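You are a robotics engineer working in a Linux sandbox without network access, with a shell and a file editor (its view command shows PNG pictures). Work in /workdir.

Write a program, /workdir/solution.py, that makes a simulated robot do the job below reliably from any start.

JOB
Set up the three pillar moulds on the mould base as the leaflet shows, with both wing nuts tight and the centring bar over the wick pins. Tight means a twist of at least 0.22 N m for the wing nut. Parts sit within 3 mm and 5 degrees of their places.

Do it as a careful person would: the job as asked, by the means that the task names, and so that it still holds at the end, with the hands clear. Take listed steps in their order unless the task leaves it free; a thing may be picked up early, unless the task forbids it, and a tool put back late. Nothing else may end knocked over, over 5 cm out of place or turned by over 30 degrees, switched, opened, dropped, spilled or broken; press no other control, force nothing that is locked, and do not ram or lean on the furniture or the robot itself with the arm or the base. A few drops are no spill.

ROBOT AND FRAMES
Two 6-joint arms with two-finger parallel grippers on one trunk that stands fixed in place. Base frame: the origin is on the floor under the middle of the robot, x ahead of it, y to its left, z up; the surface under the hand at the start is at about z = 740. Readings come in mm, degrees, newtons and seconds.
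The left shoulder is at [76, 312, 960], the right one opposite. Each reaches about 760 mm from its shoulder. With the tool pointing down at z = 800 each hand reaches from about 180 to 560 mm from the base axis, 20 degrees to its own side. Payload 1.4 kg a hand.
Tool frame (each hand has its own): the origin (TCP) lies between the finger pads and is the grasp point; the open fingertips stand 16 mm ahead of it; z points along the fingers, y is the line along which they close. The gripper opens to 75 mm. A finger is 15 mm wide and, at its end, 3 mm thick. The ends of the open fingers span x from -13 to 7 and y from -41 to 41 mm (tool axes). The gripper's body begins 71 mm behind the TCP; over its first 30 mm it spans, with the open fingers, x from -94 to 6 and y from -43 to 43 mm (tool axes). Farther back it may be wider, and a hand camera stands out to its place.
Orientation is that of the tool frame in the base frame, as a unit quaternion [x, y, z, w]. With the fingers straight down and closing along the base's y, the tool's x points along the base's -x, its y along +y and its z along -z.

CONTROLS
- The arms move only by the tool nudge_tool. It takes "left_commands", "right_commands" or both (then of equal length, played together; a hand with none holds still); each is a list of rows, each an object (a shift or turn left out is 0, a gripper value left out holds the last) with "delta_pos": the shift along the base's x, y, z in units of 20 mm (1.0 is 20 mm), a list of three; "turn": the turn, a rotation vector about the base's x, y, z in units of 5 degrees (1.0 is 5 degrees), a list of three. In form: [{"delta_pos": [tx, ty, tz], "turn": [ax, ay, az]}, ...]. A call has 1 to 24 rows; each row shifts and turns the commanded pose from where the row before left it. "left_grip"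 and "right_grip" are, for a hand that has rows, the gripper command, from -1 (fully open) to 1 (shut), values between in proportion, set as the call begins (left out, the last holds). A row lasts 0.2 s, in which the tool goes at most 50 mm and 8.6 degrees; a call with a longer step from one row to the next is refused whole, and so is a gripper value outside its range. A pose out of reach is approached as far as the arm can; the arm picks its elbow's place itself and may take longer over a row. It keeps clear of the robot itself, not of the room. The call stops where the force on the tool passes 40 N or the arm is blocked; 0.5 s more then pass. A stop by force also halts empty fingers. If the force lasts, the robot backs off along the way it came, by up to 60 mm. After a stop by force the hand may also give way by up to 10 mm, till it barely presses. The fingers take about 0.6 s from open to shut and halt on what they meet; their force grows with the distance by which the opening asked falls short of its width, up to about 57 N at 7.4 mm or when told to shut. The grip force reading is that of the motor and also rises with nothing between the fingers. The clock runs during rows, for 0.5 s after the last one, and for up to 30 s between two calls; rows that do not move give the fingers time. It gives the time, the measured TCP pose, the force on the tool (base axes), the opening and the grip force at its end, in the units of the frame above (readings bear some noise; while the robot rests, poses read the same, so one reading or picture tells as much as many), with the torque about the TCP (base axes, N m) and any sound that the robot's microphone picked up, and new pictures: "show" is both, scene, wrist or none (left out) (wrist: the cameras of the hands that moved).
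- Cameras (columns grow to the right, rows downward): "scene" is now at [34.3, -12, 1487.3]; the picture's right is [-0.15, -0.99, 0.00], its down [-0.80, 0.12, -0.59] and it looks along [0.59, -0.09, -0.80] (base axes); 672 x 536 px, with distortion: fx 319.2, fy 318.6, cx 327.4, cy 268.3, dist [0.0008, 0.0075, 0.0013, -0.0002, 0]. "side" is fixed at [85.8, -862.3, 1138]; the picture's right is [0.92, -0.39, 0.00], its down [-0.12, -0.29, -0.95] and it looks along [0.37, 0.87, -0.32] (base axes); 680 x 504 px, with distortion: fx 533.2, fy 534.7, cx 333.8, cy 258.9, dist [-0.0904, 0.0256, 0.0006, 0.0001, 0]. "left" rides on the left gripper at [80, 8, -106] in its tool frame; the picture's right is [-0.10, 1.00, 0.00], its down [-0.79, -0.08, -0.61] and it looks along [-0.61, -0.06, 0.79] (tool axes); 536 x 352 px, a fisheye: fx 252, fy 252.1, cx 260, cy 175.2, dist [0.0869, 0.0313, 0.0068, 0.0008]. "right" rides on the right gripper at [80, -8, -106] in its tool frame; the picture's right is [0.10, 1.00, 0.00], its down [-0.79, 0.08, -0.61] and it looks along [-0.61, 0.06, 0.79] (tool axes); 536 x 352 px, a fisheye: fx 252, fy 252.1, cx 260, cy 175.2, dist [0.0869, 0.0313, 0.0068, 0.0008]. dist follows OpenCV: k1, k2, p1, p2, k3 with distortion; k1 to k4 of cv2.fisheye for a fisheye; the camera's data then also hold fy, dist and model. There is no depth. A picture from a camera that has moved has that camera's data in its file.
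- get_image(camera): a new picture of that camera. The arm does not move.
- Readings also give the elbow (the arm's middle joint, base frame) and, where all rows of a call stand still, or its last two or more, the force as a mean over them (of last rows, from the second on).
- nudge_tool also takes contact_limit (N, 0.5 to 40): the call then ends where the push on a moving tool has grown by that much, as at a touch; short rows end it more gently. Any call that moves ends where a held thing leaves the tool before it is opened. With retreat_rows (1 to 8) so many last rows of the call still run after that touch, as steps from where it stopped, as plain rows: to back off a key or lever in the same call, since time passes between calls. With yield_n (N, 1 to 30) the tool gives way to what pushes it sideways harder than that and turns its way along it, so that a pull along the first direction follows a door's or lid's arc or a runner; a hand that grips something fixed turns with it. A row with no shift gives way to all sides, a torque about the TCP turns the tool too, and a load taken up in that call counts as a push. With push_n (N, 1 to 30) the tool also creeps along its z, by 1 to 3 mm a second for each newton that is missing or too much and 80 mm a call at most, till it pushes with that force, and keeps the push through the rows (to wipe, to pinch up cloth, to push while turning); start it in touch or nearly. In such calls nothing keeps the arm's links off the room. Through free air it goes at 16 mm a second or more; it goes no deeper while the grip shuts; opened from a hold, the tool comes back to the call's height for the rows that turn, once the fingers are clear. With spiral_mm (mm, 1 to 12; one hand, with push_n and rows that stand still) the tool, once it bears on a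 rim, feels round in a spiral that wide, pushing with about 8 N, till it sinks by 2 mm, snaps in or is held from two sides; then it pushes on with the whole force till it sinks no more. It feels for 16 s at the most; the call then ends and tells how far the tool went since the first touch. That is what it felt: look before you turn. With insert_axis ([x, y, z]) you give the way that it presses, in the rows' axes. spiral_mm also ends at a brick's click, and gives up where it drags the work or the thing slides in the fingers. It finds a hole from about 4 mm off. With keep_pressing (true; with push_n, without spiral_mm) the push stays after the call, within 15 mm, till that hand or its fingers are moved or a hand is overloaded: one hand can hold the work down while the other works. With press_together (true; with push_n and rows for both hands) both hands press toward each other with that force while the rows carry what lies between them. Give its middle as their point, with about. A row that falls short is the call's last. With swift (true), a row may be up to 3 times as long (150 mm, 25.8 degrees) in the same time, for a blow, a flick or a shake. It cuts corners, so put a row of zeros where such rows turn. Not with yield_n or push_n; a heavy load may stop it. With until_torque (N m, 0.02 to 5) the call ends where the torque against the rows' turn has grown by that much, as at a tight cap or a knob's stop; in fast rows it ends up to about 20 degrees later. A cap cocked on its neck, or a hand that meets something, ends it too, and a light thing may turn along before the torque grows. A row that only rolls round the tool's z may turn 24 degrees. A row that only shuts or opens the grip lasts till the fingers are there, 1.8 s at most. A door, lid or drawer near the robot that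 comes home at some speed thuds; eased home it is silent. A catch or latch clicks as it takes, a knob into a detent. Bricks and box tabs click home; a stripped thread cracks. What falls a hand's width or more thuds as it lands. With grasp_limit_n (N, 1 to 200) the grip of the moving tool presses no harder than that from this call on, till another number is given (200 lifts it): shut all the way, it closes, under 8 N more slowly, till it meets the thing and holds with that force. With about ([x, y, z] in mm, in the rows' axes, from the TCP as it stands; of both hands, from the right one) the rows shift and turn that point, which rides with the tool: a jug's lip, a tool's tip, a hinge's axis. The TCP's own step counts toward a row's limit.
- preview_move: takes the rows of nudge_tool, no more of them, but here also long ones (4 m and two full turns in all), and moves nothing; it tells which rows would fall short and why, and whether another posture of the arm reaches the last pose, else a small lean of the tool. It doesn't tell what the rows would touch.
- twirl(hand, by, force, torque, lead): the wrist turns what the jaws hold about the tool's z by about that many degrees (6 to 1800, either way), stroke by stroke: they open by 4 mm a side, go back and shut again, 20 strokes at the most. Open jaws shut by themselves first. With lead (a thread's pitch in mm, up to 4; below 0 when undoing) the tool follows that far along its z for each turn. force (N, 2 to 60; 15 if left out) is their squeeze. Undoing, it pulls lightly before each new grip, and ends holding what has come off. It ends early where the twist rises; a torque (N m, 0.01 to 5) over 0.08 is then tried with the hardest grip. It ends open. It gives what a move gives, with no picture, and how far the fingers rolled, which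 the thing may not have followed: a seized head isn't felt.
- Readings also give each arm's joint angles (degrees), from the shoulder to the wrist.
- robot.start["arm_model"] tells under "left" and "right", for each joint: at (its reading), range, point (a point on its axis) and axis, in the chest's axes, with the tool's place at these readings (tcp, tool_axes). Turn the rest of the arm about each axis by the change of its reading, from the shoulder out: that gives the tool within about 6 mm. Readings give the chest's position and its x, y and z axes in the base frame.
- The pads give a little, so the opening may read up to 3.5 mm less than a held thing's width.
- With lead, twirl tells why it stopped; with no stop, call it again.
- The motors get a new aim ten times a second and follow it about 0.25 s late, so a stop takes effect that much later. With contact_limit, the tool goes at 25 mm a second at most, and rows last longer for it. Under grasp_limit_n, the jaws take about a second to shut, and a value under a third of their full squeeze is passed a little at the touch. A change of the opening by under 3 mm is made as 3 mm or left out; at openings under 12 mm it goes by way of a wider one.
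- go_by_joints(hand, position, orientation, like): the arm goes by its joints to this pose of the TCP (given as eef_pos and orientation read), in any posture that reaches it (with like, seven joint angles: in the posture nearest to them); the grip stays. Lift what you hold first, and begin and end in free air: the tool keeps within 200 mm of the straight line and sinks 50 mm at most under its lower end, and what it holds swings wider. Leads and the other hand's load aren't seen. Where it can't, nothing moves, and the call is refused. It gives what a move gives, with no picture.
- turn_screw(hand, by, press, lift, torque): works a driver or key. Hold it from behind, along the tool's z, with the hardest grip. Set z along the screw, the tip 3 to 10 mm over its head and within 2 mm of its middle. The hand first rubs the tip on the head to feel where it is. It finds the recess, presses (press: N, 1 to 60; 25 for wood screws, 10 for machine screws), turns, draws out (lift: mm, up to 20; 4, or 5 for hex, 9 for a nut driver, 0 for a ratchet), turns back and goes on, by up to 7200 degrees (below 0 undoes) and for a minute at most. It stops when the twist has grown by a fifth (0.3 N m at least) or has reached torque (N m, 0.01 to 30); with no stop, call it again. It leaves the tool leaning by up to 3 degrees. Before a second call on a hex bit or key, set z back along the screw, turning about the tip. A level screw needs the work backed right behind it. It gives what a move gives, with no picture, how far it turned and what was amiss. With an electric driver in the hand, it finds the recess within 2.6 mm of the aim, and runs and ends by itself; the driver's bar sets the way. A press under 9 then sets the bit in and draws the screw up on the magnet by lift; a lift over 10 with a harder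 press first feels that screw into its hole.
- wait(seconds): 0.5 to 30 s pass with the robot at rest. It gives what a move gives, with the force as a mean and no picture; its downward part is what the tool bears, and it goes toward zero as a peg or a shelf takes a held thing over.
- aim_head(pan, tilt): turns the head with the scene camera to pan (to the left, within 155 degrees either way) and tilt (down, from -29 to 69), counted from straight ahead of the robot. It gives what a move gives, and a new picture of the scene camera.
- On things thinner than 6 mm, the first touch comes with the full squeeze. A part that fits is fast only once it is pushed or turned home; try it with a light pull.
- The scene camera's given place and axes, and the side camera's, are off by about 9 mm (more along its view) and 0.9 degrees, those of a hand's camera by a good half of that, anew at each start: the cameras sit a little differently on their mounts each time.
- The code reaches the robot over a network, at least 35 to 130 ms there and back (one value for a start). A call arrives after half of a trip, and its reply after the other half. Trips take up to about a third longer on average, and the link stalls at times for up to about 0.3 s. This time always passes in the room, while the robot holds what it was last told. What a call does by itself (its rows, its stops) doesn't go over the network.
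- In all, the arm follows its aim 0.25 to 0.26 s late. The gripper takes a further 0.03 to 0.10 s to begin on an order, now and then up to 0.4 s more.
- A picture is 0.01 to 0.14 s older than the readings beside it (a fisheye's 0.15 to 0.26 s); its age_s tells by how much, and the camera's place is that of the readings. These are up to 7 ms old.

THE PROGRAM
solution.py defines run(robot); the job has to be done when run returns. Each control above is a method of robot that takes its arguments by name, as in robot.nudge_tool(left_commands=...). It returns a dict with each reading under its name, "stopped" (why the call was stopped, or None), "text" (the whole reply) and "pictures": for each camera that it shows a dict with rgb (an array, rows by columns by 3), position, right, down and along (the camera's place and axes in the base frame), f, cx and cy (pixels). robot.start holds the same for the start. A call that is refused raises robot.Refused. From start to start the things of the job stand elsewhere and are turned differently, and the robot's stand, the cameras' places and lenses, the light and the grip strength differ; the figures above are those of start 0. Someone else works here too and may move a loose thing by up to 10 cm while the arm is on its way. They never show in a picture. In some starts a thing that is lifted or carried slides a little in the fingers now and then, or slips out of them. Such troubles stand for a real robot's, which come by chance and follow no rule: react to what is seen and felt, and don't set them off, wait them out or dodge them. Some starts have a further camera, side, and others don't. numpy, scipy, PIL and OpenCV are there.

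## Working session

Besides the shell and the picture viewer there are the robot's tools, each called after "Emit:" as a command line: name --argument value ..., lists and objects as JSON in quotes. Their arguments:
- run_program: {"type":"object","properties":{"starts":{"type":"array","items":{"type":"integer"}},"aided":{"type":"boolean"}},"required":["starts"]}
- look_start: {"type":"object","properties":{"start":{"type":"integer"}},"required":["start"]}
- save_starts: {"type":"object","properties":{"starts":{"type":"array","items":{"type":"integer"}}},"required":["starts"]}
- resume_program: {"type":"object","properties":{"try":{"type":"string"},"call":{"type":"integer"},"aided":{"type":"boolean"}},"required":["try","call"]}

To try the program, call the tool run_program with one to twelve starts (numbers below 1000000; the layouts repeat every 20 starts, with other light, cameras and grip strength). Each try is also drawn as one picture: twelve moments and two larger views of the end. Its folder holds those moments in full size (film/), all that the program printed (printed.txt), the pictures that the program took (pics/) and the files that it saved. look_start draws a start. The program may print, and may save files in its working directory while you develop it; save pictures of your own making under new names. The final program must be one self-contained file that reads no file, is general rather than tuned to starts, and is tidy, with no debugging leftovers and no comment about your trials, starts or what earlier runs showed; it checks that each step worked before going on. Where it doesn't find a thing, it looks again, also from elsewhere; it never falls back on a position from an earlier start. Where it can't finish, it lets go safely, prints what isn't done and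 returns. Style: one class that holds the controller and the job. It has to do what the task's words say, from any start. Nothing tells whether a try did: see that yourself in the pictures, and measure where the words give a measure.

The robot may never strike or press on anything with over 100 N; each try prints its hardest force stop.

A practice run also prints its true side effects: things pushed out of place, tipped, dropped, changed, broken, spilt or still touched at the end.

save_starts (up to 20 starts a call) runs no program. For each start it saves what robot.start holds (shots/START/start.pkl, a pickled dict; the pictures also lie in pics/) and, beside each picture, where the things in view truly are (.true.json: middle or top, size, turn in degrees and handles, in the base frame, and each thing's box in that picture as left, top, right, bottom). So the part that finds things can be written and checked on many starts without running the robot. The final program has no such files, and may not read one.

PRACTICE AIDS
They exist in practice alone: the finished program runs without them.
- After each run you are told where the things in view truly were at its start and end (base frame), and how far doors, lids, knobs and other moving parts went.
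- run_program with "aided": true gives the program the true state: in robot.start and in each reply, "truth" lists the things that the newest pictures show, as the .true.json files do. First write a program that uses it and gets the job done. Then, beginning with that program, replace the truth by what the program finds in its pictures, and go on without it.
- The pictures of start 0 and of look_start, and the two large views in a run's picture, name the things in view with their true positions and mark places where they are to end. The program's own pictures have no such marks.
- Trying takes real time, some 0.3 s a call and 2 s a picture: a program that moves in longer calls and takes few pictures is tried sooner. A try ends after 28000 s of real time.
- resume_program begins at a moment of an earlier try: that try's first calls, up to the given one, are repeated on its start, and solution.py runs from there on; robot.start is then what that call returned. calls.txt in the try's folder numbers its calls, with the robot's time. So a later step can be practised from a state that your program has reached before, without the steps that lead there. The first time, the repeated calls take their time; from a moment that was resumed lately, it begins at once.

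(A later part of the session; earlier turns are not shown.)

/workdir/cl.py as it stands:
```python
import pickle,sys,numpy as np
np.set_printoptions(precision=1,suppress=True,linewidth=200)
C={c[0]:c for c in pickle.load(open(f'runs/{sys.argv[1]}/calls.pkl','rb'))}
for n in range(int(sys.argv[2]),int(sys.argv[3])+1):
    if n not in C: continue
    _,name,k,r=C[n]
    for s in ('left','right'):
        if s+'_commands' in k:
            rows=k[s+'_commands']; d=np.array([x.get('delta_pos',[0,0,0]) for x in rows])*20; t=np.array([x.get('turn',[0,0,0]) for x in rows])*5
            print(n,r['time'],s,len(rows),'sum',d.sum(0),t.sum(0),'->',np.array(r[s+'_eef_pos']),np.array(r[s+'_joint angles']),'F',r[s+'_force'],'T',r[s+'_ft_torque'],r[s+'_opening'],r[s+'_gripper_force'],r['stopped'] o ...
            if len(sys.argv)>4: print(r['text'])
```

```bash
cd /workdir; sed -n 1681,1815p runs/045_start2/log.txt | grep -v "fit#" | cut -c1-200; python cl.py 045_start2 826 841 | cut -c1-230;  python cl.py 045_start2 905 922 | cut -c1-230
```

```text
== MARK wing nut call 825 t 1301.1
826 1303.5 nudge r n9  [513.5 -73.1 904.6] F[-3.5 -1.   0. ] o49.0 
827 1304.6 wait r n0 {'seconds': 0.5} [513.5 -73.  904.7] F[-1.1 -1.4 -0.6] o49.0 
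829 1306.3 nudge r n4  [512.2 -75.  898.1] F[-3.3 -1.  -1.5] o49.0 
830 1307.7 nudge r n4  [514.8 -72.6 885.9] F[ 1.1  0.  -0.2] o49.0 
831 1309.1 nudge r n4  [514.1 -69.7 876.3] F[ 2.5  1.  -0.1] o49.0 
832 1310.3 nudge r n3  [512.8 -68.4 879.3] F[0.  0.6 0.1] o49.0 
833 1311.5 nudge r n3  [513.7 -67.1 883.5] F[ 0.4 -0.6 -1.1] o49.0 
834 1312.6 nudge r n1 {'right_grip': 1.0, 'grasp_limit_n': 200} [512.2 -67.4 882. ] F[2.4 0.  1.7] o12.7 
835 1318.0 nudge r n24 {'until_torque': 0.25} [505.5 -61.5 881.9] F[-2.7 -1.6  0. ] o12.4 
836 1320.6 nudge r n10 {'until_torque': 0.25} [508.6 -58.1 881.8] F[-0.6 -1.1  1.2] o12.4 
837 1321.6 nudge r n1 {'right_grip': 0.36, 'grasp_limit_n': 200} [508.9 -58.6 881.7] F[-2.  -1.2 -1.4] o24.5 
838 1323.2 nudge r n11  [523.6 -48.6 889.9] F[6.5 3.7 1.3] o24.2 stopped in row 6 (right hand): the force on the tool passed its limit at 40 N (the readings are from after the stop); the commanded pos
839 1324.3 wait r n0 {'seconds': 0.5} [521.2 -49.7 890.5] F[ 0.6 -0.4 -0.9] o27.3  | stops so far: 1, the hardest at 40 N
840 1325.3 wait r n0 {'seconds': 0.5} [521.2 -49.7 890.5] F[0.1 0.5 0.1] o27.3  | stops so far: 1, the hardest at 40 N
>> SETBACK wing nut stopped in row 6 (right hand): the force on the tool passed its limit at 40 N (the readings are from after the stop); the commanded pose is now the measured one call 840
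841 1328.7 nudge r n13  [487.  -63.5 946.3] F[3.5 1.9 0.5] o27.3  | stops so far: 1, the hardest at 40 N
842 1329.7 wait r n0 {'seconds': 0.5} [486.9 -63.5 946.3] F[2.  1.5 0.8] o27.3  | stops so far: 1, the hardest at 40 N
844 1333.6 nudge r n15  [ 499.  -114.6  967. ] F[0.8 1.2 1.4] o27.3  | stops so far: 1, the hardest at 40 N
845 1334.6 wait r n0 {'seconds': 0.5} [ 499.  -114.6  967. ] F[2.1 1.5 1.2] o27.3  | stops so far: 1, the hardest at 40 N
>> INSPECT wing nut ([505.0, -70.0, 863.0], 161, 3) ([510.0, -71.0, 865.0], -17.0, 0)
847 1336.2 nudge r n1 {'right_grip': -0.33333333333333326, 'grasp_limit_n': 200} [ 499.  -114.6  967. ] F[ 0.5 -0.4 -0.6] o50.2  | stops so far: 1, the hardest at 40 N
848 1338.0 nudge r n6  [508.1 -71.7 907.4] F[-2.8 -0.9 -0.4] o50.2  | stops so far: 1, the hardest at 40 N
849 1339.1 wait r n0 {'seconds': 0.5} [508.1 -71.6 907.4] F[-1.9 -1.6 -0.6] o50.2  | stops so far: 1, the hardest at 40 N
851 1340.6 nudge r n3  [508.3 -70.6 902.1] F[0.6 0.7 0.7] o50.2  | stops so far: 1, the hardest at 40 N
852 1342.0 nudge r n4  [510.3 -67.2 890. ] F[0.2 0.1 1. ] o50.2  | stops so far: 1, the hardest at 40 N
853 1343.4 nudge r n4  [507.8 -65.5 877.5] F[-0.1 -0.2  0.2] o50.2  | stops so far: 1, the hardest at 40 N
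854 1344.6 nudge r n3  [508.3 -65.  880. ] F[2.4 0.3 0.3] o50.2  | stops so far: 1, the hardest at 40 N
855 1345.8 nudge r n3  [509.9 -64.1 884.4] F[-1.4 -2.2 -0.2] o50.2  | stops so far: 1, the hardest at 40 N
856 1347.3 nudge r n1 {'right_grip': 1.0, 'grasp_limit_n': 200} [510.3 -63.9 884.1] F[-2.3 -1.5  0.9] o37.8  | stops so far: 1, the hardest at 40 N
857 1353.0 nudge r n24 {'until_torque': 0.25} [509.2 -61.6 883.3] F[-2.7 -2.3  0.5] o37.8  | stops so far: 1, the hardest at 40 N
858 1354.4 nudge r n4 {'until_torque': 0.25} [509.7 -61.2 883.2] F[-3.5 -3.5 -0.3] o37.8  | stops so far: 1, the hardest at 40 N
859 1355.4 nudge r n1 {'right_grip': -0.30666666666666664, 'grasp_limit_n': 200} [509.8 -61.1 883.3] F[-1.1 -1.3 -0.4] o48.7  | stops so far: 1, the hardest at 40 N
860 1357.6 nudge r n8  [517.3 -46.7 910.6] F[-2.4 -2.5 -2.4] o48.7  | stops so far: 1, the hardest at 40 N
861 1358.7 wait r n0 {'seconds': 0.5} [517.4 -46.7 910.7] F[-3.8 -2.3 -2.1] o48.7  | stops so far: 1, the hardest at 40 N
>> STROKE False ([504.0, -70.0, 863.0], -144, 0) ([510.0, -71.0, 865.0], -17.0, 0)
862 1362.5 nudge r n16  [486.6 -72.7 897.7] F[2.2 0.9 0.4] o48.7  | stops so far: 1, the hardest at 40 N
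863 1363.6 wait r n0 {'seconds': 0.5} [486.6 -72.8 897.7] F[2.7 2.  0.6] o48.7  | stops so far: 1, the hardest at 40 N
865 1365.7 nudge r n6  [503.8 -70.5 903.2] F[-3.9 -2.4 -1.9] o48.7  | stops so far: 1, the hardest at 40 N
866 1367.3 nudge r n5  [506.4 -70.  887.3] F[-0.3 -0.6  0.2] o48.7  | stops so far: 1, the hardest at 40 N
867 1368.7 nudge r n4  [506.7 -68.7 877.3] F[-2.8 -1.2 -1. ] o48.7  | stops so far: 1, the hardest at 40 N
868 1369.8 nudge r n3  [507.8 -67.  877.4] F[1.6 1.1 0.4] o48.7  | stops so far: 1, the hardest at 40 N
869 1371.0 nudge r n3  [505.7 -67.4 876.6] F[2.2 1.9 0.4] o48.7  | stops so far: 1, the hardest at 40 N
870 1372.0 nudge r n1 {'right_grip': 1.0, 'grasp_limit_n': 200} [505.2 -66.4 880. ] F[ 0.  -0.5  0.6] o12.7  | stops so far: 1, the hardest at 40 N
871 1377.0 nudge r n22 {'until_torque': 0.25} [508.7 -57.2 878.7] F[2.3 0.6 1.6] o12.7  | stops so far: 1, the hardest at 40 N
872 1378.0 nudge r n1 {'right_grip': 0.36, 'grasp_limit_n': 200} [507.9 -58.  878.3] F[-0.7 -1.  -0.5] o23.6  | stops so far: 1, the hardest at 40 N
873 1380.3 nudge r n9  [530.  -37.7 901.2] F[ 2.7  1.3 -0.7] o23.6  | stops so far: 1, the hardest at 40 N
874 1381.4 wait r n0 {'seconds': 0.5} [529.8 -36.9 901.2] F[-0.9 -0.3 -1.5] o23.6  | stops so far: 1, the hardest at 40 N
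875 1382.5 wait r n0 {'seconds': 0.5} [529.8 -36.9 901.2] F[-1.  -0.4 -2.3] o23.6  | stops so far: 1, the hardest at 40 N
>> STROKE False ([504.0, -70.0, 863.0], -67, 0) ([510.0, -71.0, 865.0], -146.0, 0)
876 1388.3 nudge r n24  [ 476.6 -100.2  904. ] F[5.6 3.  1.4] o23.6  | stops so far: 1, the hardest at 40 N
877 1390.1 nudge r n6  [486.3 -90.  894.2] F[2.2 1.2 0.5] o23.6  | stops so far: 1, the hardest at 40 N
878 1391.1 wait r n0 {'seconds': 0.5} [486.3 -90.1 894.2] F[2.  0.8 0.8] o23.6  | stops so far: 1, the hardest at 40 N
880 1396.2 nudge r n21  [517.3 -75.2 902.2] F[-7.1 -3.5 -1.8] o23.6  | stops so far: 1, the hardest at 40 N
881 1397.8 nudge r n5  [512.  -70.7 880.2] F[3.3 1.1 0.3] o23.6  | stops so far: 1, the hardest at 40 N
882 1399.0 nudge r n3  [512.6 -67.2 878.8] F[3.5 1.3 0. ] o23.6  | stops so far: 1, the hardest at 40 N
883 1400.2 nudge r n3  [509.7 -68.2 872.5] F[1.9 1.3 0.7] o23.6  | stops so far: 1, the hardest at 40 N
884 1401.4 nudge r n3  [513.  -66.9 881. ] F[-2.1 -1.3 -1.1] o23.6  | stops so far: 1, the hardest at 40 N
885 1402.3 nudge r n1 {'right_grip': 1.0, 'grasp_limit_n': 200} [513.3 -66.9 881. ] F[-1.  -0.4  1.2] o13.3  | stops so far: 1, the hardest at 40 N
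886 1407.7 nudge r n24 {'until_torque': 0.25} [506.8 -62.7 881. ] F[-9.3 -5.2 -2.2] o13.3  | stops so far: 1, the hardest at 40 N
887 1412.0 nudge r n16 {'until_torque': 0.25} [510.8 -58.4 881.6] F[8.8 4.1 2.3] o13.0 stopped in row 16 (right hand): the arm was blocked; the commanded pose is now the measured one | stops so far: 2
888 1413.1 wait r n0 {'seconds': 0.5} [510.9 -59.5 881.2] F[2.5 1.8 0.8] o13.0  | stops so far: 2, the hardest at 40 N
889 1414.2 wait r n0 {'seconds': 0.5} [510.9 -59.5 881.2] F[3.6 1.1 1.8] o13.0  | stops so far: 2, the hardest at 40 N
890 1416.0 nudge r n4  [511.3 -59.5 881.5] F[4.4 2.5 2.9] o13.0 stopped in row 4 (right hand): the arm was blocked; the commanded pose is now the measured one | stops so far: 3, the hardest at 40 N | 
891 1417.1 wait r n0 {'seconds': 0.5} [511.1 -59.5 881.3] F[2.7 1.4 2.1] o13.0  | stops so far: 3, the hardest at 40 N
892 1418.4 nudge r n4  [512.6 -59.5 881.8] F[5.5 3.1 4.4] o13.0 stopped in row 4 (right hand): the force on the tool passed its limit at 40 N (the readings are from after the stop); the commanded pose
893 1419.5 wait r n0 {'seconds': 0.5} [512.5 -59.5 881.5] F[6.  3.2 2.7] o13.0  | stops so far: 4, the hardest at 40 N
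894 1420.6 wait r n0 {'seconds': 0.5} [512.5 -59.5 881.5] F[5.4 2.2 2.9] o13.0  | stops so far: 4, the hardest at 40 N
895 1422.4 nudge r n4  [512.4 -59.5 881.7] F[3.7 2.  2.5] o13.0 stopped in row 4 (right hand): the arm was blocked; the commanded pose is now the measured one | stops so far: 5, the hardest at 40 N | 
896 1423.5 wait r n0 {'seconds': 0.5} [512.2 -59.5 881.5] F[2.3 1.8 1.7] o13.0  | stops so far: 5, the hardest at 40 N
897 1425.4 nudge r n4  [512.4 -59.6 881.7] F[4.7 2.6 2.8] o13.0 stopped in row 4 (right hand): the arm was blocked; the commanded pose is now the measured one | stops so far: 6, the hardest at 40 N | 
898 1426.5 wait r n0 {'seconds': 0.5} [512.3 -59.6 881.6] F[4.1 2.6 3.5] o13.0  | stops so far: 6, the hardest at 40 N
899 1428.3 nudge r n4  [512.2 -59.2 881.8] F[4.5 3.1 2.3] o13.0 stopped in row 4 (right hand): the arm was blocked; the commanded pose is now the measured one | stops so far: 7, the hardest at 40 N | 
900 1429.4 wait r n0 {'seconds': 0.5} [512.1 -59.3 881.6] F[3.  1.8 2.8] o13.0  | stops so far: 7, the hardest at 40 N
901 1430.6 nudge r n3  [512.1 -59.3 881.6] F[2.9 1.4 2.2] o13.0  | stops so far: 7, the hardest at 40 N
902 1431.4 nudge r n1 {'right_grip': 0.36, 'grasp_limit_n': 200} [512.3 -59.4 882.1] F[-2.5 -1.3 -0.7] o23.9  | stops so far: 7, the hardest at 40 N
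903 1434.0 nudge r n10  [535.5 -44.5 904.7] F[-4.2 -2.2 -1.9] o23.9  | stops so far: 7, the hardest at 40 N
904 1435.0 wait r n0 {'seconds': 0.5} [535.5 -44.4 904.7] F[-3.7 -2.2 -2.3] o23.9  | stops so far: 7, the hardest at 40 N
>> STROKE False ([504.0, -70.0, 862.0], -65, 0) ([510.0, -71.0, 864.0], 91.0, 0)
905 1440.7 nudge r n24  [476.8 -94.6 903.6] F[ 0.  -0.3  0.4] o23.9  | stops so far: 7, the hardest at 40 N
906 1442.4 nudge r n6  [487.8 -83.9 896.6] F[1.1 0.5 0.6] o23.9  | stops so far: 7, the hardest at 40 N
907 1443.5 wait r n0 {'seconds': 0.5} [487.8 -83.9 896.5] F[1.3 1.  0.2] o23.9  | stops so far: 7, the hardest at 40 N
909 1448.6 nudge r n21  [516.1 -74.9 899.6] F[-3.3 -2.1 -1.1] o23.9  | stops so far: 7, the hardest at 40 N
910 1450.2 nudge r n5  [514.3 -71.2 881.8] F[0.3 0.5 0.8] o23.9  | stops so far: 7, the hardest at 40 N
911 1451.6 nudge r n4  [511.9 -67.5 871.6] F[2.  0.1 1.2] o23.9  | stops so far: 7, the hardest at 40 N
912 1452.8 nudge r n3  [511.7 -66.6 874. ] F[0.2 0.9 0.8] o23.9  | stops so far: 7, the hardest at 40 N
913 1454.0 nudge r n3  [513.6 -67.2 878.2] F[-2.7 -1.7 -0.9] o23.9  | stops so far: 7, the hardest at 40 N
914 1454.9 nudge r n1 {'right_grip': 1.0, 'grasp_limit_n': 200} [514.1 -67.1 878.3] F[-2.5 -0.8 -0.2] o13.6  | stops so far: 7, the hardest at 40 N
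915 1460.3 nudge r n24 {'until_torque': 0.25} [505.8 -62.  878.6] F[-1.5 -1.1  0.4] o13.6  | stops so far: 7, the hardest at 40 N
916 1464.3 nudge r n17 {'until_torque': 0.25} [510.6 -58.4 878. ] F[-3.4 -2.4  0.9] o13.6  | stops so far: 7, the hardest at 40 N
917 1465.4 wait r n0 {'seconds': 0.5} [510.6 -58.4 878. ] F[-4.5 -2.  -0.2] o13.6  | stops so far: 7, the hardest at 40 N
918 1466.3 nudge r n1 {'right_grip': 0.33333333333333337, 'grasp_limit_n': 200} [509.4 -59.2 875.1] F[ 1.5  1.1 -0.8] o24.5  | stops so far: 7, the hardest at 40 N
919 1467.9 nudge r n11  [519.4 -51.9 876.9] F[-1.5 -1.3 -0.7] o24.5 stopped in row 6 (right hand): the force on the tool passed its limit at 40 N (the readings are from after the stop); the commanded 
920 1469.0 wait r n0 {'seconds': 0.5} [515.7 -52.2 878.2] F[-1.  -0.9 -1.2] o27.6  | stops so far: 8, the hardest at 40 N
921 1470.1 wait r n0 {'seconds': 0.5} [515.7 -52.2 878.3] F[-0.5 -1.1 -1. ] o27.6  | stops so far: 8, the hardest at 40 N
>> SETBACK wing nut stopped in row 6 (right hand): the force on the tool passed its limit at 40 N (the readings are from after the stop); the commanded pose is now the measured one call 921
922 1474.0 nudge r n16  [496.5 -70.2 947.3] F[2.2 0.3 1.5] o27.6  | stops so far: 8, the hardest at 40 N
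826 1303.5 right 9 sum [217.4 -35.1  -3.1] [14.3 -5.7 29.2] -> [513.5 -73.1 904.6] [ 25.9  52.8   0.   44.3  73.   74.2 -68.6] F [-3.5, -1.0, 0.0] T [-0.01, -0.03, -0.05] 49.0 0.0 
829 1306.3 right 4 sum [ 1.1 -2.9 -6.7] [-0.4  0.9  5.3] -> [512.2 -75.  898.1] [ 25.6  54.3   0.   42.7  75.5  73.3 -74.3] F [-3.3, -1.0, -1.5] T [0.02, 0.0, 0.03] 49.0 0.0 
830 1307.7 right 4 sum [  2.3   4.3 -11.6] [-0.1 -0.6 -0.3] -> [514.8 -72.6 885.9] [ 25.8  55.4   0.   43.6  73.6  73.6 -73.9] F [1.1, 0.0, -0.2] T [-0.01, 0.0, -0.04] 49.0 0.1 
831 1309.1 right 4 sum [-1.5  4.9 -5.5] [ 0.6 -0.5  0.2] -> [514.1 -69.7 876.3] [ 26.1  55.1   0.   46.3  70.9  73.4 -73.7] F [2.5, 1.0, -0.1] T [-0.01, -0.01, 0.0] 49.0 0.0 
832 1310.3 right 3 sum [-0.6  1.2  4. ] [-0.1 -0.4  0.1] -> [512.8 -68.4 879.3] [ 26.4  54.2   0.   47.3  70.4  73.6 -73.7] F [0.0, 0.6, 0.1] T [0.02, -0.01, -0.02] 49.0 0.0 
833 1311.5 right 3 sum [ 0.6 -0.2 -1.4] [ 0.2  0.4 -0.2] -> [513.7 -67.1 883.5] [ 26.4  54.2   0.   46.5  70.8  73.3 -73.6] F [0.4, -0.6, -1.1] T [0.0, 0.02, 0.02] 49.0 0.1 
834 1312.6 right 1 sum [0 0 0] [0 0 0] -> [512.2 -67.4 882. ] [ 26.4  54.3   0.   46.6  71.   73.3 -73.2] F [2.4, 0.0, 1.7] T [0.0, 0.04, -0.03] 12.7 51.9 
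835 1318.0 right 24 sum [-4.3  5.7  0.5] [   5.6    6.7 -119.3] -> [505.5 -61.5 881.9] [27.7 51.1  0.  52.7 62.5 99.4 45.7] F [-2.7, -1.6, 0.0] T [0.11, 0.02, 0.05] 12.4 51.8 
836 1320.6 right 10 sum [ 0.8  1.7 -1.1] [  1.6   2.3 -40.2] -> [508.6 -58.1 881.8] [ 27.9  58.3   0.   38.9  78.8 103.4  86.8] F [-0.6, -1.1, 1.2] T [0.1, 0.05, 0.08] 12.4 52.0 
837 1321.6 right 1 sum [0 0 0] [0 0 0] -> [508.9 -58.6 881.7] [ 27.8  58.4   0.   38.8  78.9 103.4  86.8] F [-2.0, -1.2, -1.4] T [0.05, -0.01, 0.04] 24.5 0.1 
838 1323.2 right 11 sum [-5.3  6.8 19.6] [-0.3  0.7  0.2] -> [523.6 -48.6 889.9] [ 28.2  59.9   0.   34.4  77.5 104.   83.4] F [6.5, 3.7, 1.3] T [-0.06, -0.01, -0.05] 24.2 0.0 stopped in row 6 (right hand): the force on the tool p
841 1328.7 right 13 sum [-31.4 -11.1  59.8] [-2.8 -2.3 59.4] -> [487.  -63.5 946.3] [28.6 46.1  0.  47.3 70.2 95.3 25.1] F [3.5, 1.9, 0.5] T [-0.05, 0.02, 0.0] 27.3 0.0 
905 1440.7 right 24 sum [-29.1 -41.    8.3] [  5.6   6.2 163.1] -> [476.8 -94.6 903.6] [ 27.   38.    0.   70.4  60.8  78.1 -69.3] F [0.0, -0.3, 0.4] T [-0.01, -0.03, 0.0] 23.9 0.1 
906 1442.4 right 6 sum [ 9.8 10.5 -9.4] [ 3.9 -4.  17.8] -> [487.8 -83.9 896.6] [ 25.8  37.6   0.   73.3  57.6  72.4 -88.2] F [1.1, 0.5, 0.6] T [0.0, 0.01, -0.02] 23.9 0.1 
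909 1448.6 right 21 sum [28.2  9.  -0.2] [-3.5  5.9  1.3] -> [516.1 -74.9 899.6] [ 25.4  55.5   0.   40.2  79.3  72.6 -89.9] F [-3.3, -2.1, -1.1] T [0.06, -0.01, 0.02] 23.9 0.0 
910 1450.2 right 5 sum [ -2.9   6.6 -18.1] [0.1 0.9 0. ] -> [514.3 -71.2 881.8] [ 25.8  56.7   0.   42.   77.3  72.5 -89.7] F [0.3, 0.5, 0.8] T [-0.01, 0.02, -0.02] 23.9 0.0 
911 1451.6 right 4 sum [-1.9  4.2 -6.3] [ 0.2 -0.3  0.1] -> [511.9 -67.5 871.6] [ 26.3  56.9   0.   44.   75.4  72.5 -89.2] F [2.0, 0.1, 1.2] T [-0.03, -0.03, 0.01] 23.9 0.1 
912 1452.8 right 3 sum [0.5 0.5 3.7] [ 0.4 -0.6  0.1] -> [511.7 -66.6 874. ] [ 26.3  55.4   0.   46.3  73.8  72.3 -89.2] F [0.2, 0.9, 0.8] T [-0.05, 0.05, -0.01] 23.9 0.0 
913 1454.0 right 3 sum [ 0.9 -1.7 -0.7] [-0.5  0.1 -0.2] -> [513.6 -67.2 878.2] [ 26.3  55.5   0.   45.1  74.5  72.6 -89.2] F [-2.7, -1.7, -0.9] T [0.02, -0.01, -0.01] 23.9 0.1 
914 1454.9 right 1 sum [0 0 0] [0 0 0] -> [514.1 -67.1 878.3] [ 26.3  55.2   0.   45.8  73.9  72.5 -89.2] F [-2.5, -0.8, -0.2] T [-0.05, -0.04, -0.03] 13.6 52.3 
915 1460.3 right 24 sum [-6.4  5.8  0.8] [   5.8    7.9 -119.3] -> [505.8 -62.  878.6] [27.6 49.4  0.  56.9 57.1 96.2 31. ] F [-1.5, -1.1, 0.4] T [-0.02, -0.04, 0.06] 13.6 51.6 
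916 1464.3 right 17 sum [ 2.9  2.6 -1.5] [  2.6   4.1 -60.4] -> [510.6 -58.4 878. ] [ 27.5  59.3   0.   37.9  79.9 102.9  91.6] F [-3.4, -2.4, 0.9] T [0.05, -0.11, 0.01] 13.6 52.2 
918 1466.3 right 1 sum [0 0 0] [0 0 0] -> [509.4 -59.2 875.1] [ 27.5  59.5   0.   38.1  80.  102.9  91.9] F [1.5, 1.1, -0.8] T [-0.04, 0.01, 0.01] 24.5 0.0 
919 1467.9 right 11 sum [-2.4  7.4 22. ] [ 0.1 -0.1  0.2] -> [519.4 -51.9 876.9] [ 27.7  60.8   0.   35.3  78.4 102.8  87.3] F [-1.5, -1.3, -0.7] T [-0.03, -0.02, 0.05] 24.5 0.1 stopped in row 6 (right hand): the force on the tool
922 1474.0 right 16 sum [-20.  -21.   67.1] [ 0.2 -7.9 88.5] -> [496.5 -70.2 947.3] [26.6 45.5  0.  48.3 67.2 86.4 -0.7] F [2.2, 0.3, 1.5] T [-0.03, 0.04, -0.01] 27.6 0.0 
```

```bash
cd /workdir; grep -n "^>>\|^==" runs/045_start17/log.txt | sed -n '/MARK wing nut call 967/,$p' | cut -c1-180 | head -24; python cl.py 045_start17 1050 1078 | cut -c1-250
```

```text
1900:== MARK wing nut call 967 t 1595.7
1917:>> STROKE False ([572.0, 0.0, 866.0], -169, 0) ([581.0, 0.0, 865.0], 31.0, 0)
1933:>> STROKE False ([572.0, 0.0, 866.0], -79, 0) ([581.0, 0.0, 865.0], 1.0, 0)
1951:>> STROKE False ([572.0, 0.0, 866.0], -168, 0) ([581.0, 0.0, 865.0], -81.0, 0)
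1970:>> STROKE False ([572.0, 0.0, 865.0], -89, 0) ([581.0, 0.0, 865.0], -170.0, 0)
1988:>> STROKE False ([572.0, 0.0, 865.0], -178, 0) ([581.0, 0.0, 864.0], 93.0, 0)
2005:>> STROKE False ([572.0, 0.0, 865.0], -75, 0) ([581.0, 0.0, 864.0], 4.0, 0)
2021:>> STROKE False ([572.0, 0.0, 865.0], -87, 0) ([581.0, 0.0, 864.0], -75.0, 0)
2037:>> SETBACK wing nut it slipped out of the fingers call 1072
2047:>> INSPECT wing nut ([572.0, 0.0, 867.0], 20, 0) ([559.0, 46.0, 863.0], 155.0, 0)
2048:>> SETBACK wing nut stopped in row 17 (left hand): the held thing left the tool; the commanded pose is now the measured one call 1078
2069:>> INSPECT wing nut None ([383.0, -72.0, 859.0], 136.0, 0)
2070:>> SETBACK wing nut things are not where they were call 1084
2071:>> SURVEY False ['wing nut']
2117:>>   found wing nut None ([383.0, -72.0, 859.0], 136.0, 0)
2118:>>   found centring bar ([408.0, -475.0, 745.0], 48, 1) ([415.0, -473.0, 746.0], -131.0, 0)
2119:>> SURVEY True ['wing nut']
2207:>>   found wing nut None ([383.0, -72.0, 859.0], 136.0, 0)
2208:>>   found centring bar ([408.0, -475.0, 744.0], 48, 1) ([415.0, -473.0, 746.0], -131.0, 0)
2209:>> SURVEY True ['wing nut']
2299:>>   found wing nut None ([383.0, -72.0, 859.0], 136.0, 0)
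2300:>>   found centring bar ([409.0, -476.0, 743.0], 48, 3) ([415.0, -473.0, 746.0], -131.0, 0)
2301:>> SURVEY True ['wing nut']
2389:>>   found wing nut None ([383.0, -72.0, 859.0], 136.0, 0)
1052 1751.9 left 5 sum [ 5.7 -1.1 -4.8] [ 0.3  0.2 -2.3] -> [571.6  14.1 903.2] [ 21.8  48.6   0.   63.   30.9  52.6 -46.2] F [-3.0, 0.5, 0.1] T [-0.01, -0.02, 0.05] 23.5 0.1 
1053 1753.3 left 4 sum [  4.4 -11.8  -6.9] [-0.1 -0.7  0.2] -> [575.5   5.8 896.1] [ 22.5  50.4   0.   61.5  29.8  52.9 -45.8] F [-2.3, 1.1, 0.3] T [-0.03, 0.03, -0.02] 23.5 0.1 
1054 1755.0 left 4 sum [ 0.4 -9.3 -5.2] [0.  0.  0.2] -> [577.2  -4.7 890.4] [ 23.6  52.    0.   60.   29.1  54.  -44.8] F [-3.5, 0.2, -0.4] T [-0.02, 0.0, -0.01] 23.5 0.1 
1055 1756.2 left 3 sum [-0.9  1.6  2.1] [-0.4  0.1 -0. ] -> [576.6  -3.8 888. ] [ 23.4  51.9   0.   60.6  28.6  53.7 -44.7] F [0.5, -0.4, 0.3] T [0.02, -0.01, -0.02] 23.5 0.1 
1056 1757.4 left 3 sum [0.  2.4 2.6] [-0.1 -0.   0.1] -> [576.1  -2.8 889.6] [ 23.3  51.7   0.   60.6  28.9  53.7 -44.7] F [1.0, -1.2, -1.0] T [0.05, -0.05, 0.03] 23.5 0.1 
1057 1758.4 left 1 sum [0 0 0] [0 0 0] -> [577.1  -2.3 890.1] [ 23.4  51.8   0.   60.4  29.1  54.2 -44.8] F [1.5, -0.2, -0.2] T [0.03, -0.03, -0.02] 12.5 58.2 
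1058 1761.8 left 12 sum [ 1.9  0.3 -6.9] [  1.5   0.  -10.3] -> [582.3  -2.4 888. ] [ 22.3  59.9   0.   44.2  44.1  49.  -57. ] F [-2.0, 0.4, 0.7] T [-0.04, -0.03, 0.05] 12.5 58.0 
1059 1762.8 left 1 sum [0 0 0] [0 0 0] -> [580.2  -1.9 888.5] [ 22.4  59.9   0.   43.8  45.1  49.  -57. ] F [-1.2, 1.0, -0.7] T [-0.04, -0.03, 0.02] 24.5 0.0 
1060 1764.4 left 5 sum [-1.4 19.5 19.7] [ 0.1 -0.2 -0. ] -> [577.1  17.2 904.2] [ 20.5  57.6   0.   44.2  49.2  47.9 -59.4] F [0.4, -0.3, 0.0] T [0.0, -0.01, 0.04] 24.5 0.0 
1061 1765.5 left 1 sum [0 0 0] [0 0 0] -> [577.1  17.6 904.8] [ 20.5  57.6   0.   44.1  49.4  47.7 -59.9] F [4.3, -1.7, 0.6] T [0.06, -0.01, 0.03] 50.5 0.0 
1062 1769.8 left 18 sum [-31.8 -32.6   8.5] [-0.1 -8.2 91.1] -> [543.9 -13.6 909.8] [ 39.6  41.    0.   76.9  16.9 120.8  29.4] F [3.0, -1.5, 0.8] T [0.01, 0.02, -0.03] 50.5 0.0 
1065 1773.8 left 10 sum [  2.3 -10.6   0.4] [-1.7  0.3 13.4] -> [548.1 -24.9 916.2] [ 41.8  48.2   0.   61.7  31.8 130.   45.1] F [-2.7, 2.6, -0.5] T [-0.03, 0.0, -0.02] 50.5 0.1 
1066 1775.2 left 4 sum [  9.2   4.6 -11.8] [ 0.8  1.1 -0.2] -> [555.9 -22.6 905.1] [ 41.   51.    0.   58.6  33.1 129.6  44.7] F [-1.4, 2.1, 0.1] T [0.0, -0.03, -0.01] 50.5 0.1 
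1067 1776.6 left 4 sum [  7.1   4.9 -11.4] [ 0.6  0.  -0.2] -> [563.4 -17.8 895.6] [ 40.2  52.    0.   59.3  30.6 129.4  43.1] F [0.7, -0.7, 0.4] T [-0.04, 0.0, 0.04] 50.5 0.1 
1068 1777.8 left 3 sum [ 0.3 -0.7  7.6] [-0.6 -0.4  0.2] -> [562.5 -17.  895.9] [ 40.2  51.9   0.   59.2  31.  129.4  43.1] F [-1.6, 0.5, -1.3] T [-0.01, 0.0, 0.02] 50.5 0.0 
1069 1779.0 left 3 sum [ 1.  -1.1  3.7] [-0.6 -0.3  0.2] -> [563.1 -17.8 899.9] [ 40.2  51.7   0.   58.8  31.5 129.3  43.7] F [-1.0, 0.3, 1.0] T [0.02, 0.02, 0.0] 50.5 0.0 
1070 1780.5 left 1 sum [0 0 0] [0 0 0] -> [563.5 -18.1 900.4] [ 40.2  51.6   0.   58.9  31.2 129.2  43.6] F [2.8, -2.5, 0.5] T [0.14, 0.04, 0.06] 37.4 57.8 
1071 1782.9 left 24 sum [ 7.8 12.9 -6.5] [  9.7  -4.3 -79.6] -> [552.  -16.2 902.9] [ 39.4  45.4   0.   69.6  22.7 121.9  32.6] F [1.0, -0.9, 0.1] T [-0.04, 0.03, -0.05] 2.6 57.2 stopped in row 6 (left hand): the held thing left the tool; the command
1073 1786.5 left 9 sum [-26.6  32.7  45.2] [  2.2  -1.4 -35.7] -> [535.8  37.8 906.8] [30.3 31.4  0.  92.1  8.6 94.9  0.3] F [9.7, -1.9, -11.3] T [-0.33, -0.12, 0.12] 2.6 57.5 
1076 1792.0 left 17 sum [33.5  9.1 29.9] [ 20.1 -22.7 -86.7] -> [559.9  30.7 971.1] [  21.1   43.8    0.    54.6   55.3   50.9 -100.4] F [-0.6, -0.4, -1.0] T [0.06, 0.03, 0.01] 0.0 39.6 stopped in row 17 (left hand): the held thing left the tool; the
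```

```bash
cd /workdir; sed -n 2005,2050p runs/045_start17/log.txt | cut -c1-190; cat fv.py; cat pv.py
```

```text
>> STROKE False ([572.0, 0.0, 865.0], -75, 0) ([581.0, 0.0, 864.0], 4.0, 0)
1049 1748.8 nudge l n4  [566.3  16.1 909.2] F[-2.4  1.9 -0.4] o23.5 
1050 1749.9 wait r n0 {'seconds': 0.5} [ 115.2 -395.7  991.9] F[-0.2  0.4  0.6] o48.7 
   fit#1286 base pic[1051] score 0.70 seen 2137 d [-0.3 -0.4 -0.9  0.5  0.2 -0.1]
   fit#1287 base pic[1051] score 0.70 seen 2137 d [-0.3 -0.4 -0.9  0.5  0.2 -0.1]
   fit#1288 wing nut pic[1051] score 0.47 seen 103 d [-0.5  3.2 -0.7 -0.  -0.  -0.7]
   fit#1289 wing nut pic[1051] score 0.48 seen 101 d [-0.5  3.1 -0.7 -0.  -0.  -1.9]
1052 1751.9 nudge l n5  [571.6  14.1 903.2] F[-3.   0.5  0.1] o23.5 
1053 1753.3 nudge l n4  [575.5   5.8 896.1] F[-2.3  1.1  0.3] o23.5 
1054 1755.0 nudge l n4  [577.2  -4.7 890.4] F[-3.5  0.2 -0.4] o23.5 
1055 1756.2 nudge l n3  [576.6  -3.8 888. ] F[ 0.5 -0.4  0.3] o23.5 
1056 1757.4 nudge l n3  [576.1  -2.8 889.6] F[ 1.  -1.2 -1. ] o23.5 
1057 1758.4 nudge l n1 {'left_grip': 1.0, 'grasp_limit_n': 200} [577.1  -2.3 890.1] F[ 1.5 -0.2 -0.2] o12.5 
1058 1761.8 nudge l n12 {'until_torque': 0.25} [582.3  -2.4 888. ] F[-2.   0.4  0.7] o12.5 
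1059 1762.8 nudge l n1 {'left_grip': 0.36, 'grasp_limit_n': 200} [580.2  -1.9 888.5] F[-1.2  1.  -0.7] o24.5 
1060 1764.4 nudge l n5  [577.1  17.2 904.2] F[ 0.4 -0.3  0. ] o24.5 
>> STROKE False ([572.0, 0.0, 865.0], -87, 0) ([581.0, 0.0, 864.0], -75.0, 0)
1061 1765.5 nudge l n1 {'left_grip': -0.33333333333333326, 'grasp_limit_n': 200} [577.1  17.6 904.8] F[ 4.3 -1.7  0.6] o50.5 
1062 1769.8 nudge l n18  [543.9 -13.6 909.8] F[ 3.  -1.5  0.8] o50.5 
1063 1770.9 wait r n0 {'seconds': 0.5} [ 115.1 -395.7  991.9] F[ 0.3 -0.2 -0.6] o48.7 
   fit#1290 base pic[1064] score 0.80 seen 1197 d [-0.6 -0.1  0.1  0.3  0.1  0.1]
   fit#1291 base pic[1064] score 0.80 seen 1197 d [-0.6 -0.1  0.1  0.3  0.2  0.1]
   fit#1292 wing nut pic[1064] score 0.46 seen 165 d [-2.2 -0.1 -0.9 -0.  -0.  13.4]
   fit#1293 wing nut pic[1064] score 0.47 seen 165 d [-2.3 -0.1 -0.9 -0.  -0.  13.3]
1065 1773.8 nudge l n10  [548.1 -24.9 916.2] F[-2.7  2.6 -0.5] o50.5 
1066 1775.2 nudge l n4  [555.9 -22.6 905.1] F[-1.4  2.1  0.1] o50.5 
1067 1776.6 nudge l n4  [563.4 -17.8 895.6] F[ 0.7 -0.7  0.4] o50.5 
1068 1777.8 nudge l n3  [562.5 -17.  895.9] F[-1.6  0.5 -1.3] o50.5 
1069 1779.0 nudge l n3  [563.1 -17.8 899.9] F[-1.   0.3  1. ] o50.5 
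1070 1780.5 nudge l n1 {'left_grip': 1.0, 'grasp_limit_n': 200} [563.5 -18.1 900.4] F[ 2.8 -2.5  0.5] o37.4 
1071 1782.9 nudge l n24 {'until_torque': 0.25} [552.  -16.2 902.9] F[ 1.  -0.9  0.1] o2.6 stopped in row 6 (left hand): the held thing left the tool; the commanded pose is now the measured o
1072 1784.0 wait r n0 {'seconds': 0.5} [ 115.  -395.7  991.9] F[ 0.2 -0.7  0.2] o48.7 
>> SETBACK wing nut it slipped out of the fingers call 1072
1073 1786.5 nudge l n9  [535.8  37.8 906.8] F[  9.7  -1.9 -11.3] o2.6 
1074 1787.6 wait r n0 {'seconds': 0.5} [ 115.  -395.7  991.9] F[ 0.1 -0.6 -0.1] o48.7 
   fit#1294 base pic[1075] score 0.18 seen 1742 d [-4.6  0.8 -4.1 -0.8  0.7  0.1]
   fit#1295 base pic[1075] score 0.14 seen 1795 d [-1.1 -0.3 -0.2 -0.1  0.3  0.1]
   fit#1296 base pic[1075] score 0.23 seen 1563 d [ -2.2 -26.6  18.4  -0.   -0.7   2. ]
   fit#1297 base pic[1075] score 0.14 seen 1780 d [-1.8  0.7  0.5 -0.2  0.2 -0.5]
1076 1792.0 nudge l n17  [559.9  30.7 971.1] F[-0.6 -0.4 -1. ] o0.0 stopped in row 17 (left hand): the held thing left the tool; the commanded pose is now the measured one | stopped in row 1
1077 1793.1 wait r n0 {'seconds': 0.5} [ 115.  -395.7  991.9] F[ 0.1 -0.4  0.2] o48.7 
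1078 1794.1 wait r n0 {'seconds': 0.5} [ 115.  -395.7  991.9] F[-0.5  0.2  0.3] o48.7 
>> INSPECT wing nut ([572.0, 0.0, 867.0], 20, 0) ([559.0, 46.0, 863.0], 155.0, 0)
>> SETBACK wing nut stopped in row 17 (left hand): the held thing left the tool; the commanded pose is now the measured one call 1078
1079 1798.2 nudge l n17  [544.6   6.1 952.5] F[ 2.2 -0.9  0.9] o0.0 
1080 1799.3 wait r n0 {'seconds': 0.5} [ 115.  -395.7  991.9] F[-0.1  0.4 -0.6] o48.7 
# fv.py run cols size fitindex... [w=whole picture] : overlays of logged fits (green = fitted, yellow = prior)
import sys,glob,re,os; sys.path.insert(0,'src'); from dev import *
import importlib.util
def load_run(run, src=None):
    spec=importlib.util.spec_from_file_location('S',src or f'runs/{run}/solution.py'); S=importlib.util.module_from_spec(spec); spec.loader.exec_module(S)
    F=pickle.load(open(f'runs/{run}/fits.pkl','rb')); st=pickle.load(open(f'runs/{run}/start.pkl','rb'))
    calls=[int(l.split()[0]) for l in open(f'runs/{run}/calls.txt') if l.strip().endswith('get_image') or 'get_image' in l]
    fs=sorted((f for f in glob.glob(f'runs/{run}/pics/*.png') if not os.path.basename(f).startswith('000') and 'scene' not in f and 'side' not in f),key=lambda f:int(os.path.basename(f).split('_')[0]))
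    files=dict(zip(calls[::-1],fs[::-1]))
    if os.path.exists(f'runs/{run}/picnums.pkl'): files=dict(zip(pickle.load(open(f'runs/{run}/picnums.pkl','rb'))[::-1],fs[::-1]))
    for p in st['pictures'].values(): p['rgb']=np.full((352,536,3),100,np.uint8)
    m=S.Moulds(Bag(start=st)); S.Dev.me=m
    def view(n,side,T):
        v=S.make_view({**st['pictures'][side],'rgb':cv2.imread(files[n])[...,::-1].copy()}); v.T=T; return v
    return S,m,F,view
if __name__=='__main__':
    S,m,F,view=load_run(sys.argv[1]); shape=lambda n:S.PIN_TIP if n=='tip' else next(t.shape for t in m.things if t.name==n); ims=[]
    for a in sys.argv[4:]:
        f=F[int(a.rstrip('wpn'))]
        for j,(n,side,T) in enumerate(f['views']):
            v=view(n,side,T); v.free=np.unpackbits(f['free'][j]).reshape(v.free.shape) if 'free' in f else v.free; ot=[(shape(k),at) for k,at in f['others'] if k!='?']
            it=[(shape(f['name']),f['T'],ot)]+([(shape(f['name']),f['T0'],ot)] if 'p' in a else [])
            if 'n' in a:
                uv=outline(v,*it[0]).uv; ims.append(draw(v,[],crop=[*((uv.min(0)+uv.max(0))/2),max(np.ptp(uv,axis=0))/2+12],size=int(sys.argv[3]),text=a))
            else: ims.append(draw(v,it,crop=None if 'w' in a else True,size=int(sys.argv[3]),s=int(sys.argv[3])/536,text=f"{a} {f['score']:.2f}"))
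    grid(ims,int(sys.argv[2]))
# pv.py run cols size call... : raw pictures nearest after these calls
import sys,glob,os,pickle,cv2,numpy as np
run=sys.argv[1]; nums=pickle.load(open(f'runs/{run}/picnums.pkl','rb'))
fs=sorted((f for f in glob.glob(f'runs/{run}/pics/*.png') if not os.path.basename(f).startswith('000') and 'scene' not in f and 'side' not in f),key=lambda f:int(os.path.basename(f).split('_')[0]))
files=dict(zip(nums[::-1],fs[::-1])); ims=[]; cols,size=int(sys.argv[2]),int(sys.argv[3])
for a in sys.argv[4:]:
    n=min(k for k in files if k>=int(a)); im=cv2.imread(files[n]); im=cv2.resize(im,(size,int(size*352/536)),interpolation=cv2.INTER_CUBIC); cv2.putText(im,str(n),(5,18),0,.6,(0,255,255),1); ims.append(im)
while len(ims)%cols: ims.append(ims[0]*0)
cv2.imwrite('v/a.png',np.vstack([np.hstack(ims[i:i+cols]) for i in range(0,len(ims),cols)]))
```

```bash
cd /workdir; python fv.py 045_start17 3 500 1289 1293 1293n 1291w 1294w 1287w
```

```text
(no output)
```

View /workdir/v/a.png

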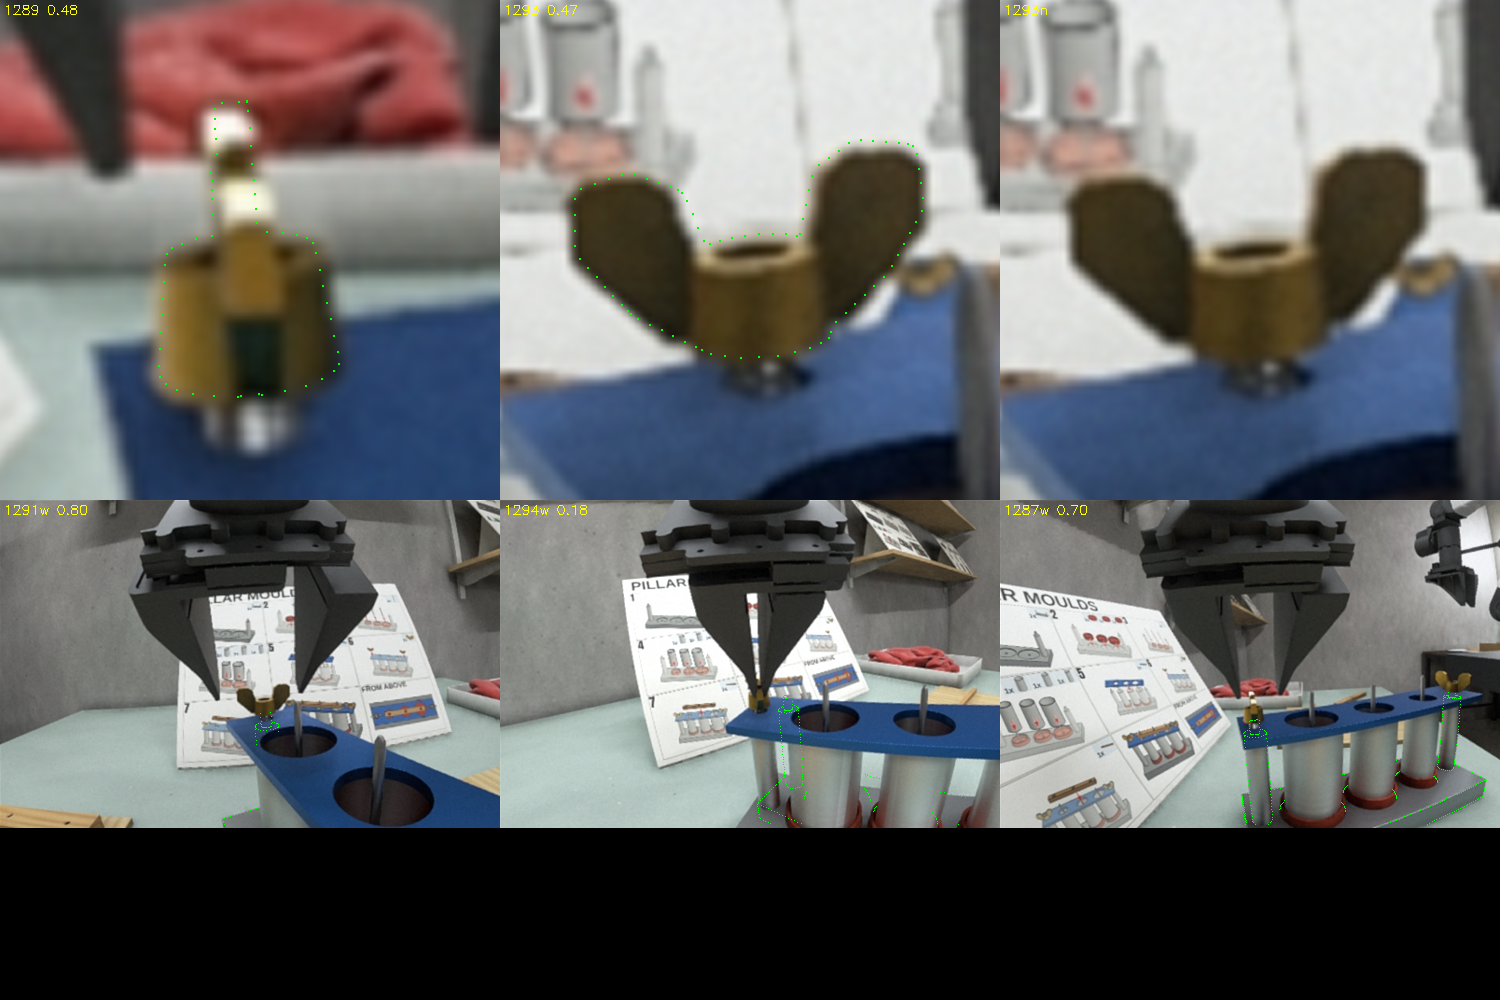

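```bash
cd /workdir; grep -n "^>>\|^==" runs/045_start13/log.txt | sed -n '/MARK calibrated/,$p' | grep -v found | cut -c1-180 | head -16; grep -n "out of reach" runs/045_start13/log.txt | cut -c1-420 | head -5; python cl.py 045_start13 128 146 | cut -c1-200
```

```text
69:== MARK calibrated call 98 t 180.4
70:>> SURVEY False ['large seal', 'medium seal', 'small seal', 'large tube', 'medium tube', 'small tube', 'clamp plate', 'wing nut', 'wing nut', 'centring bar']
270:>> INSPECT large seal ([236.0, 298.0, 756.0], 0, 7) ([238.0, 299.0, 755.0], 114.0, 0)
271:>> SETBACK large seal the pose is out of reach call 135
297:>> INSPECT large seal ([236.0, 297.0, 756.0], 0, 0) ([238.0, 299.0, 755.0], 114.0, 0)
298:>> PLAN large seal left cost 4.1 final True grasp 9 [235.7 296.8 749.3] [355.7 -26.6 759.4] tilts 0 0 0
302:>> SETBACK large seal the pose is out of reach call 144
309:>> INSPECT large seal ([236.0, 297.0, 756.0], -45, 0) ([238.0, 299.0, 755.0], 114.0, 0)
310:>> SETBACK large seal the pose is out of reach call 149
317:>> INSPECT large seal ([236.0, 297.0, 756.0], -45, 0) ([238.0, 299.0, 755.0], 114.0, 0)
318:>> SETBACK large seal the pose is out of reach call 154
321:>> INSPECT large seal ([236.0, 297.0, 756.0], -45, 0) ([238.0, 299.0, 755.0], 114.0, 0)
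322:>> SETBACK large seal the pose is out of reach call 156
325:>> INSPECT large seal ([236.0, 297.0, 756.0], -45, 0) ([238.0, 299.0, 755.0], 114.0, 0)
326:>> SETBACK large seal the pose is out of reach call 158
329:>> INSPECT large seal ([236.0, 297.0, 756.0], -45, 0) ([238.0, 299.0, 755.0], 114.0, 0)
268:134 265.6 nudge l n18  [227.7 305.9 839.9] F[1.  0.  0.5] o74.9  | left hand out of reach, approached as far as the arm can: row 3 (row 3: the arm would meet the robot's body; short by 5.0 mm and 7.0 degrees)
271:>> SETBACK large seal the pose is out of reach call 135
300:143 279.1 nudge l n21  [221.2 290.1 840.4] F[-1.2 -0.1  0. ] o19.1  | left hand out of reach, approached as far as the arm can: row 10 (row 10: the arm would meet the robot's body; short by 3.0 mm and 5.0 degrees)
302:>> SETBACK large seal the pose is out of reach call 144
307:148 285.7 nudge l n23  [223.9 306.6 869.9] F[-0.2  0.   0.9] o19.1  | left hand out of reach, approached as far as the arm can: row 6 (row 6: the arm would meet the robot's body; short by 2.0 mm and 5.0 degrees)
130 260.7 right 12 sum [-244.5 -164.2   19.2] [ -3.2  -0.1 -11.4] -> [ 113.8 -399.6  991. ] [-61.3 -28.2   0.  122.7  82.4  89.9  -1. ] F [1.7, -0.9, 1.2] T [-0.02, 0.0, -0.03] 74.9 0.1 
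131 263.0 left 8 sum [  60.4   -0.8 -156.2] [-0.4  3.5 22.9] -> [236.4 299.8 834.9] [ -4.3  -0.7   0.  140.7  40.6  90.1  18.4] F [-0.7, 0.8, 0.7] T [-0.04, 0.01, -0.04] 74.9 0.0 
134 265.6 left 18 sum [-4.7 25.9 25.5] [-13.7 -16.5 -98.3] -> [227.7 305.9 839.9] [ -5.   -2.8   0.  141.5  41.9  88.2   4.7] F [1.0, 0.0, 0.5] T [0.04, -0.02, 0.0] 74.9 0.0 
136 268.4 left 5 sum [11.2 -5.  25.3] [  1.8   0.2 -12. ] -> [235.3 301.2 864.1] [ -0.2  -4.    0.  136.1  49.   89.6  -2.3] F [-0.3, 1.7, -0.2] T [-0.01, -0.02, 0.01] 74.9 0.1 
139 273.2 left 14 sum [ -7.8 -28.5  -5.1] [ 14.2 -13.6  73.6] -> [230.2 272.3 859.9] [  9.3 -15.6   0.  144.8  50.2 104.7  81.3] F [-0.2, -0.1, 0.2] T [-0.01, -0.02, -0.02] 74.9 0.1 
142 276.4 left 1 sum [0 0 0] [0 0 0] -> [229.8 272.6 860.1] [  9.4 -16.    0.  145.   50.2 104.9  81.4] F [0.7, 0.2, 0.2] T [0.02, 0.01, 0.0] 19.1 0.1 
143 279.1 left 21 sum [ 27.4  47.3 -48.4] [ -13.3   18.9 -117.7] -> [221.2 290.1 840.4] [  6.6  -4.8   0.  142.9  42.5  97.6  17.8] F [-1.2, -0.1, 0.0] T [0.0, 0.03, 0.03] 19.1 0.1 
145 282.5 left 8 sum [16.8  9.8 -8.6] [-7.6 -1.  31.5] -> [238.  300.3 831.8] [ -8.1  -1.3   0.  142.2  39.7  89.9  34. ] F [-0.7, -0.1, 0.4] T [0.05, 0.0, 0.02] 19.1 0.0 
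```

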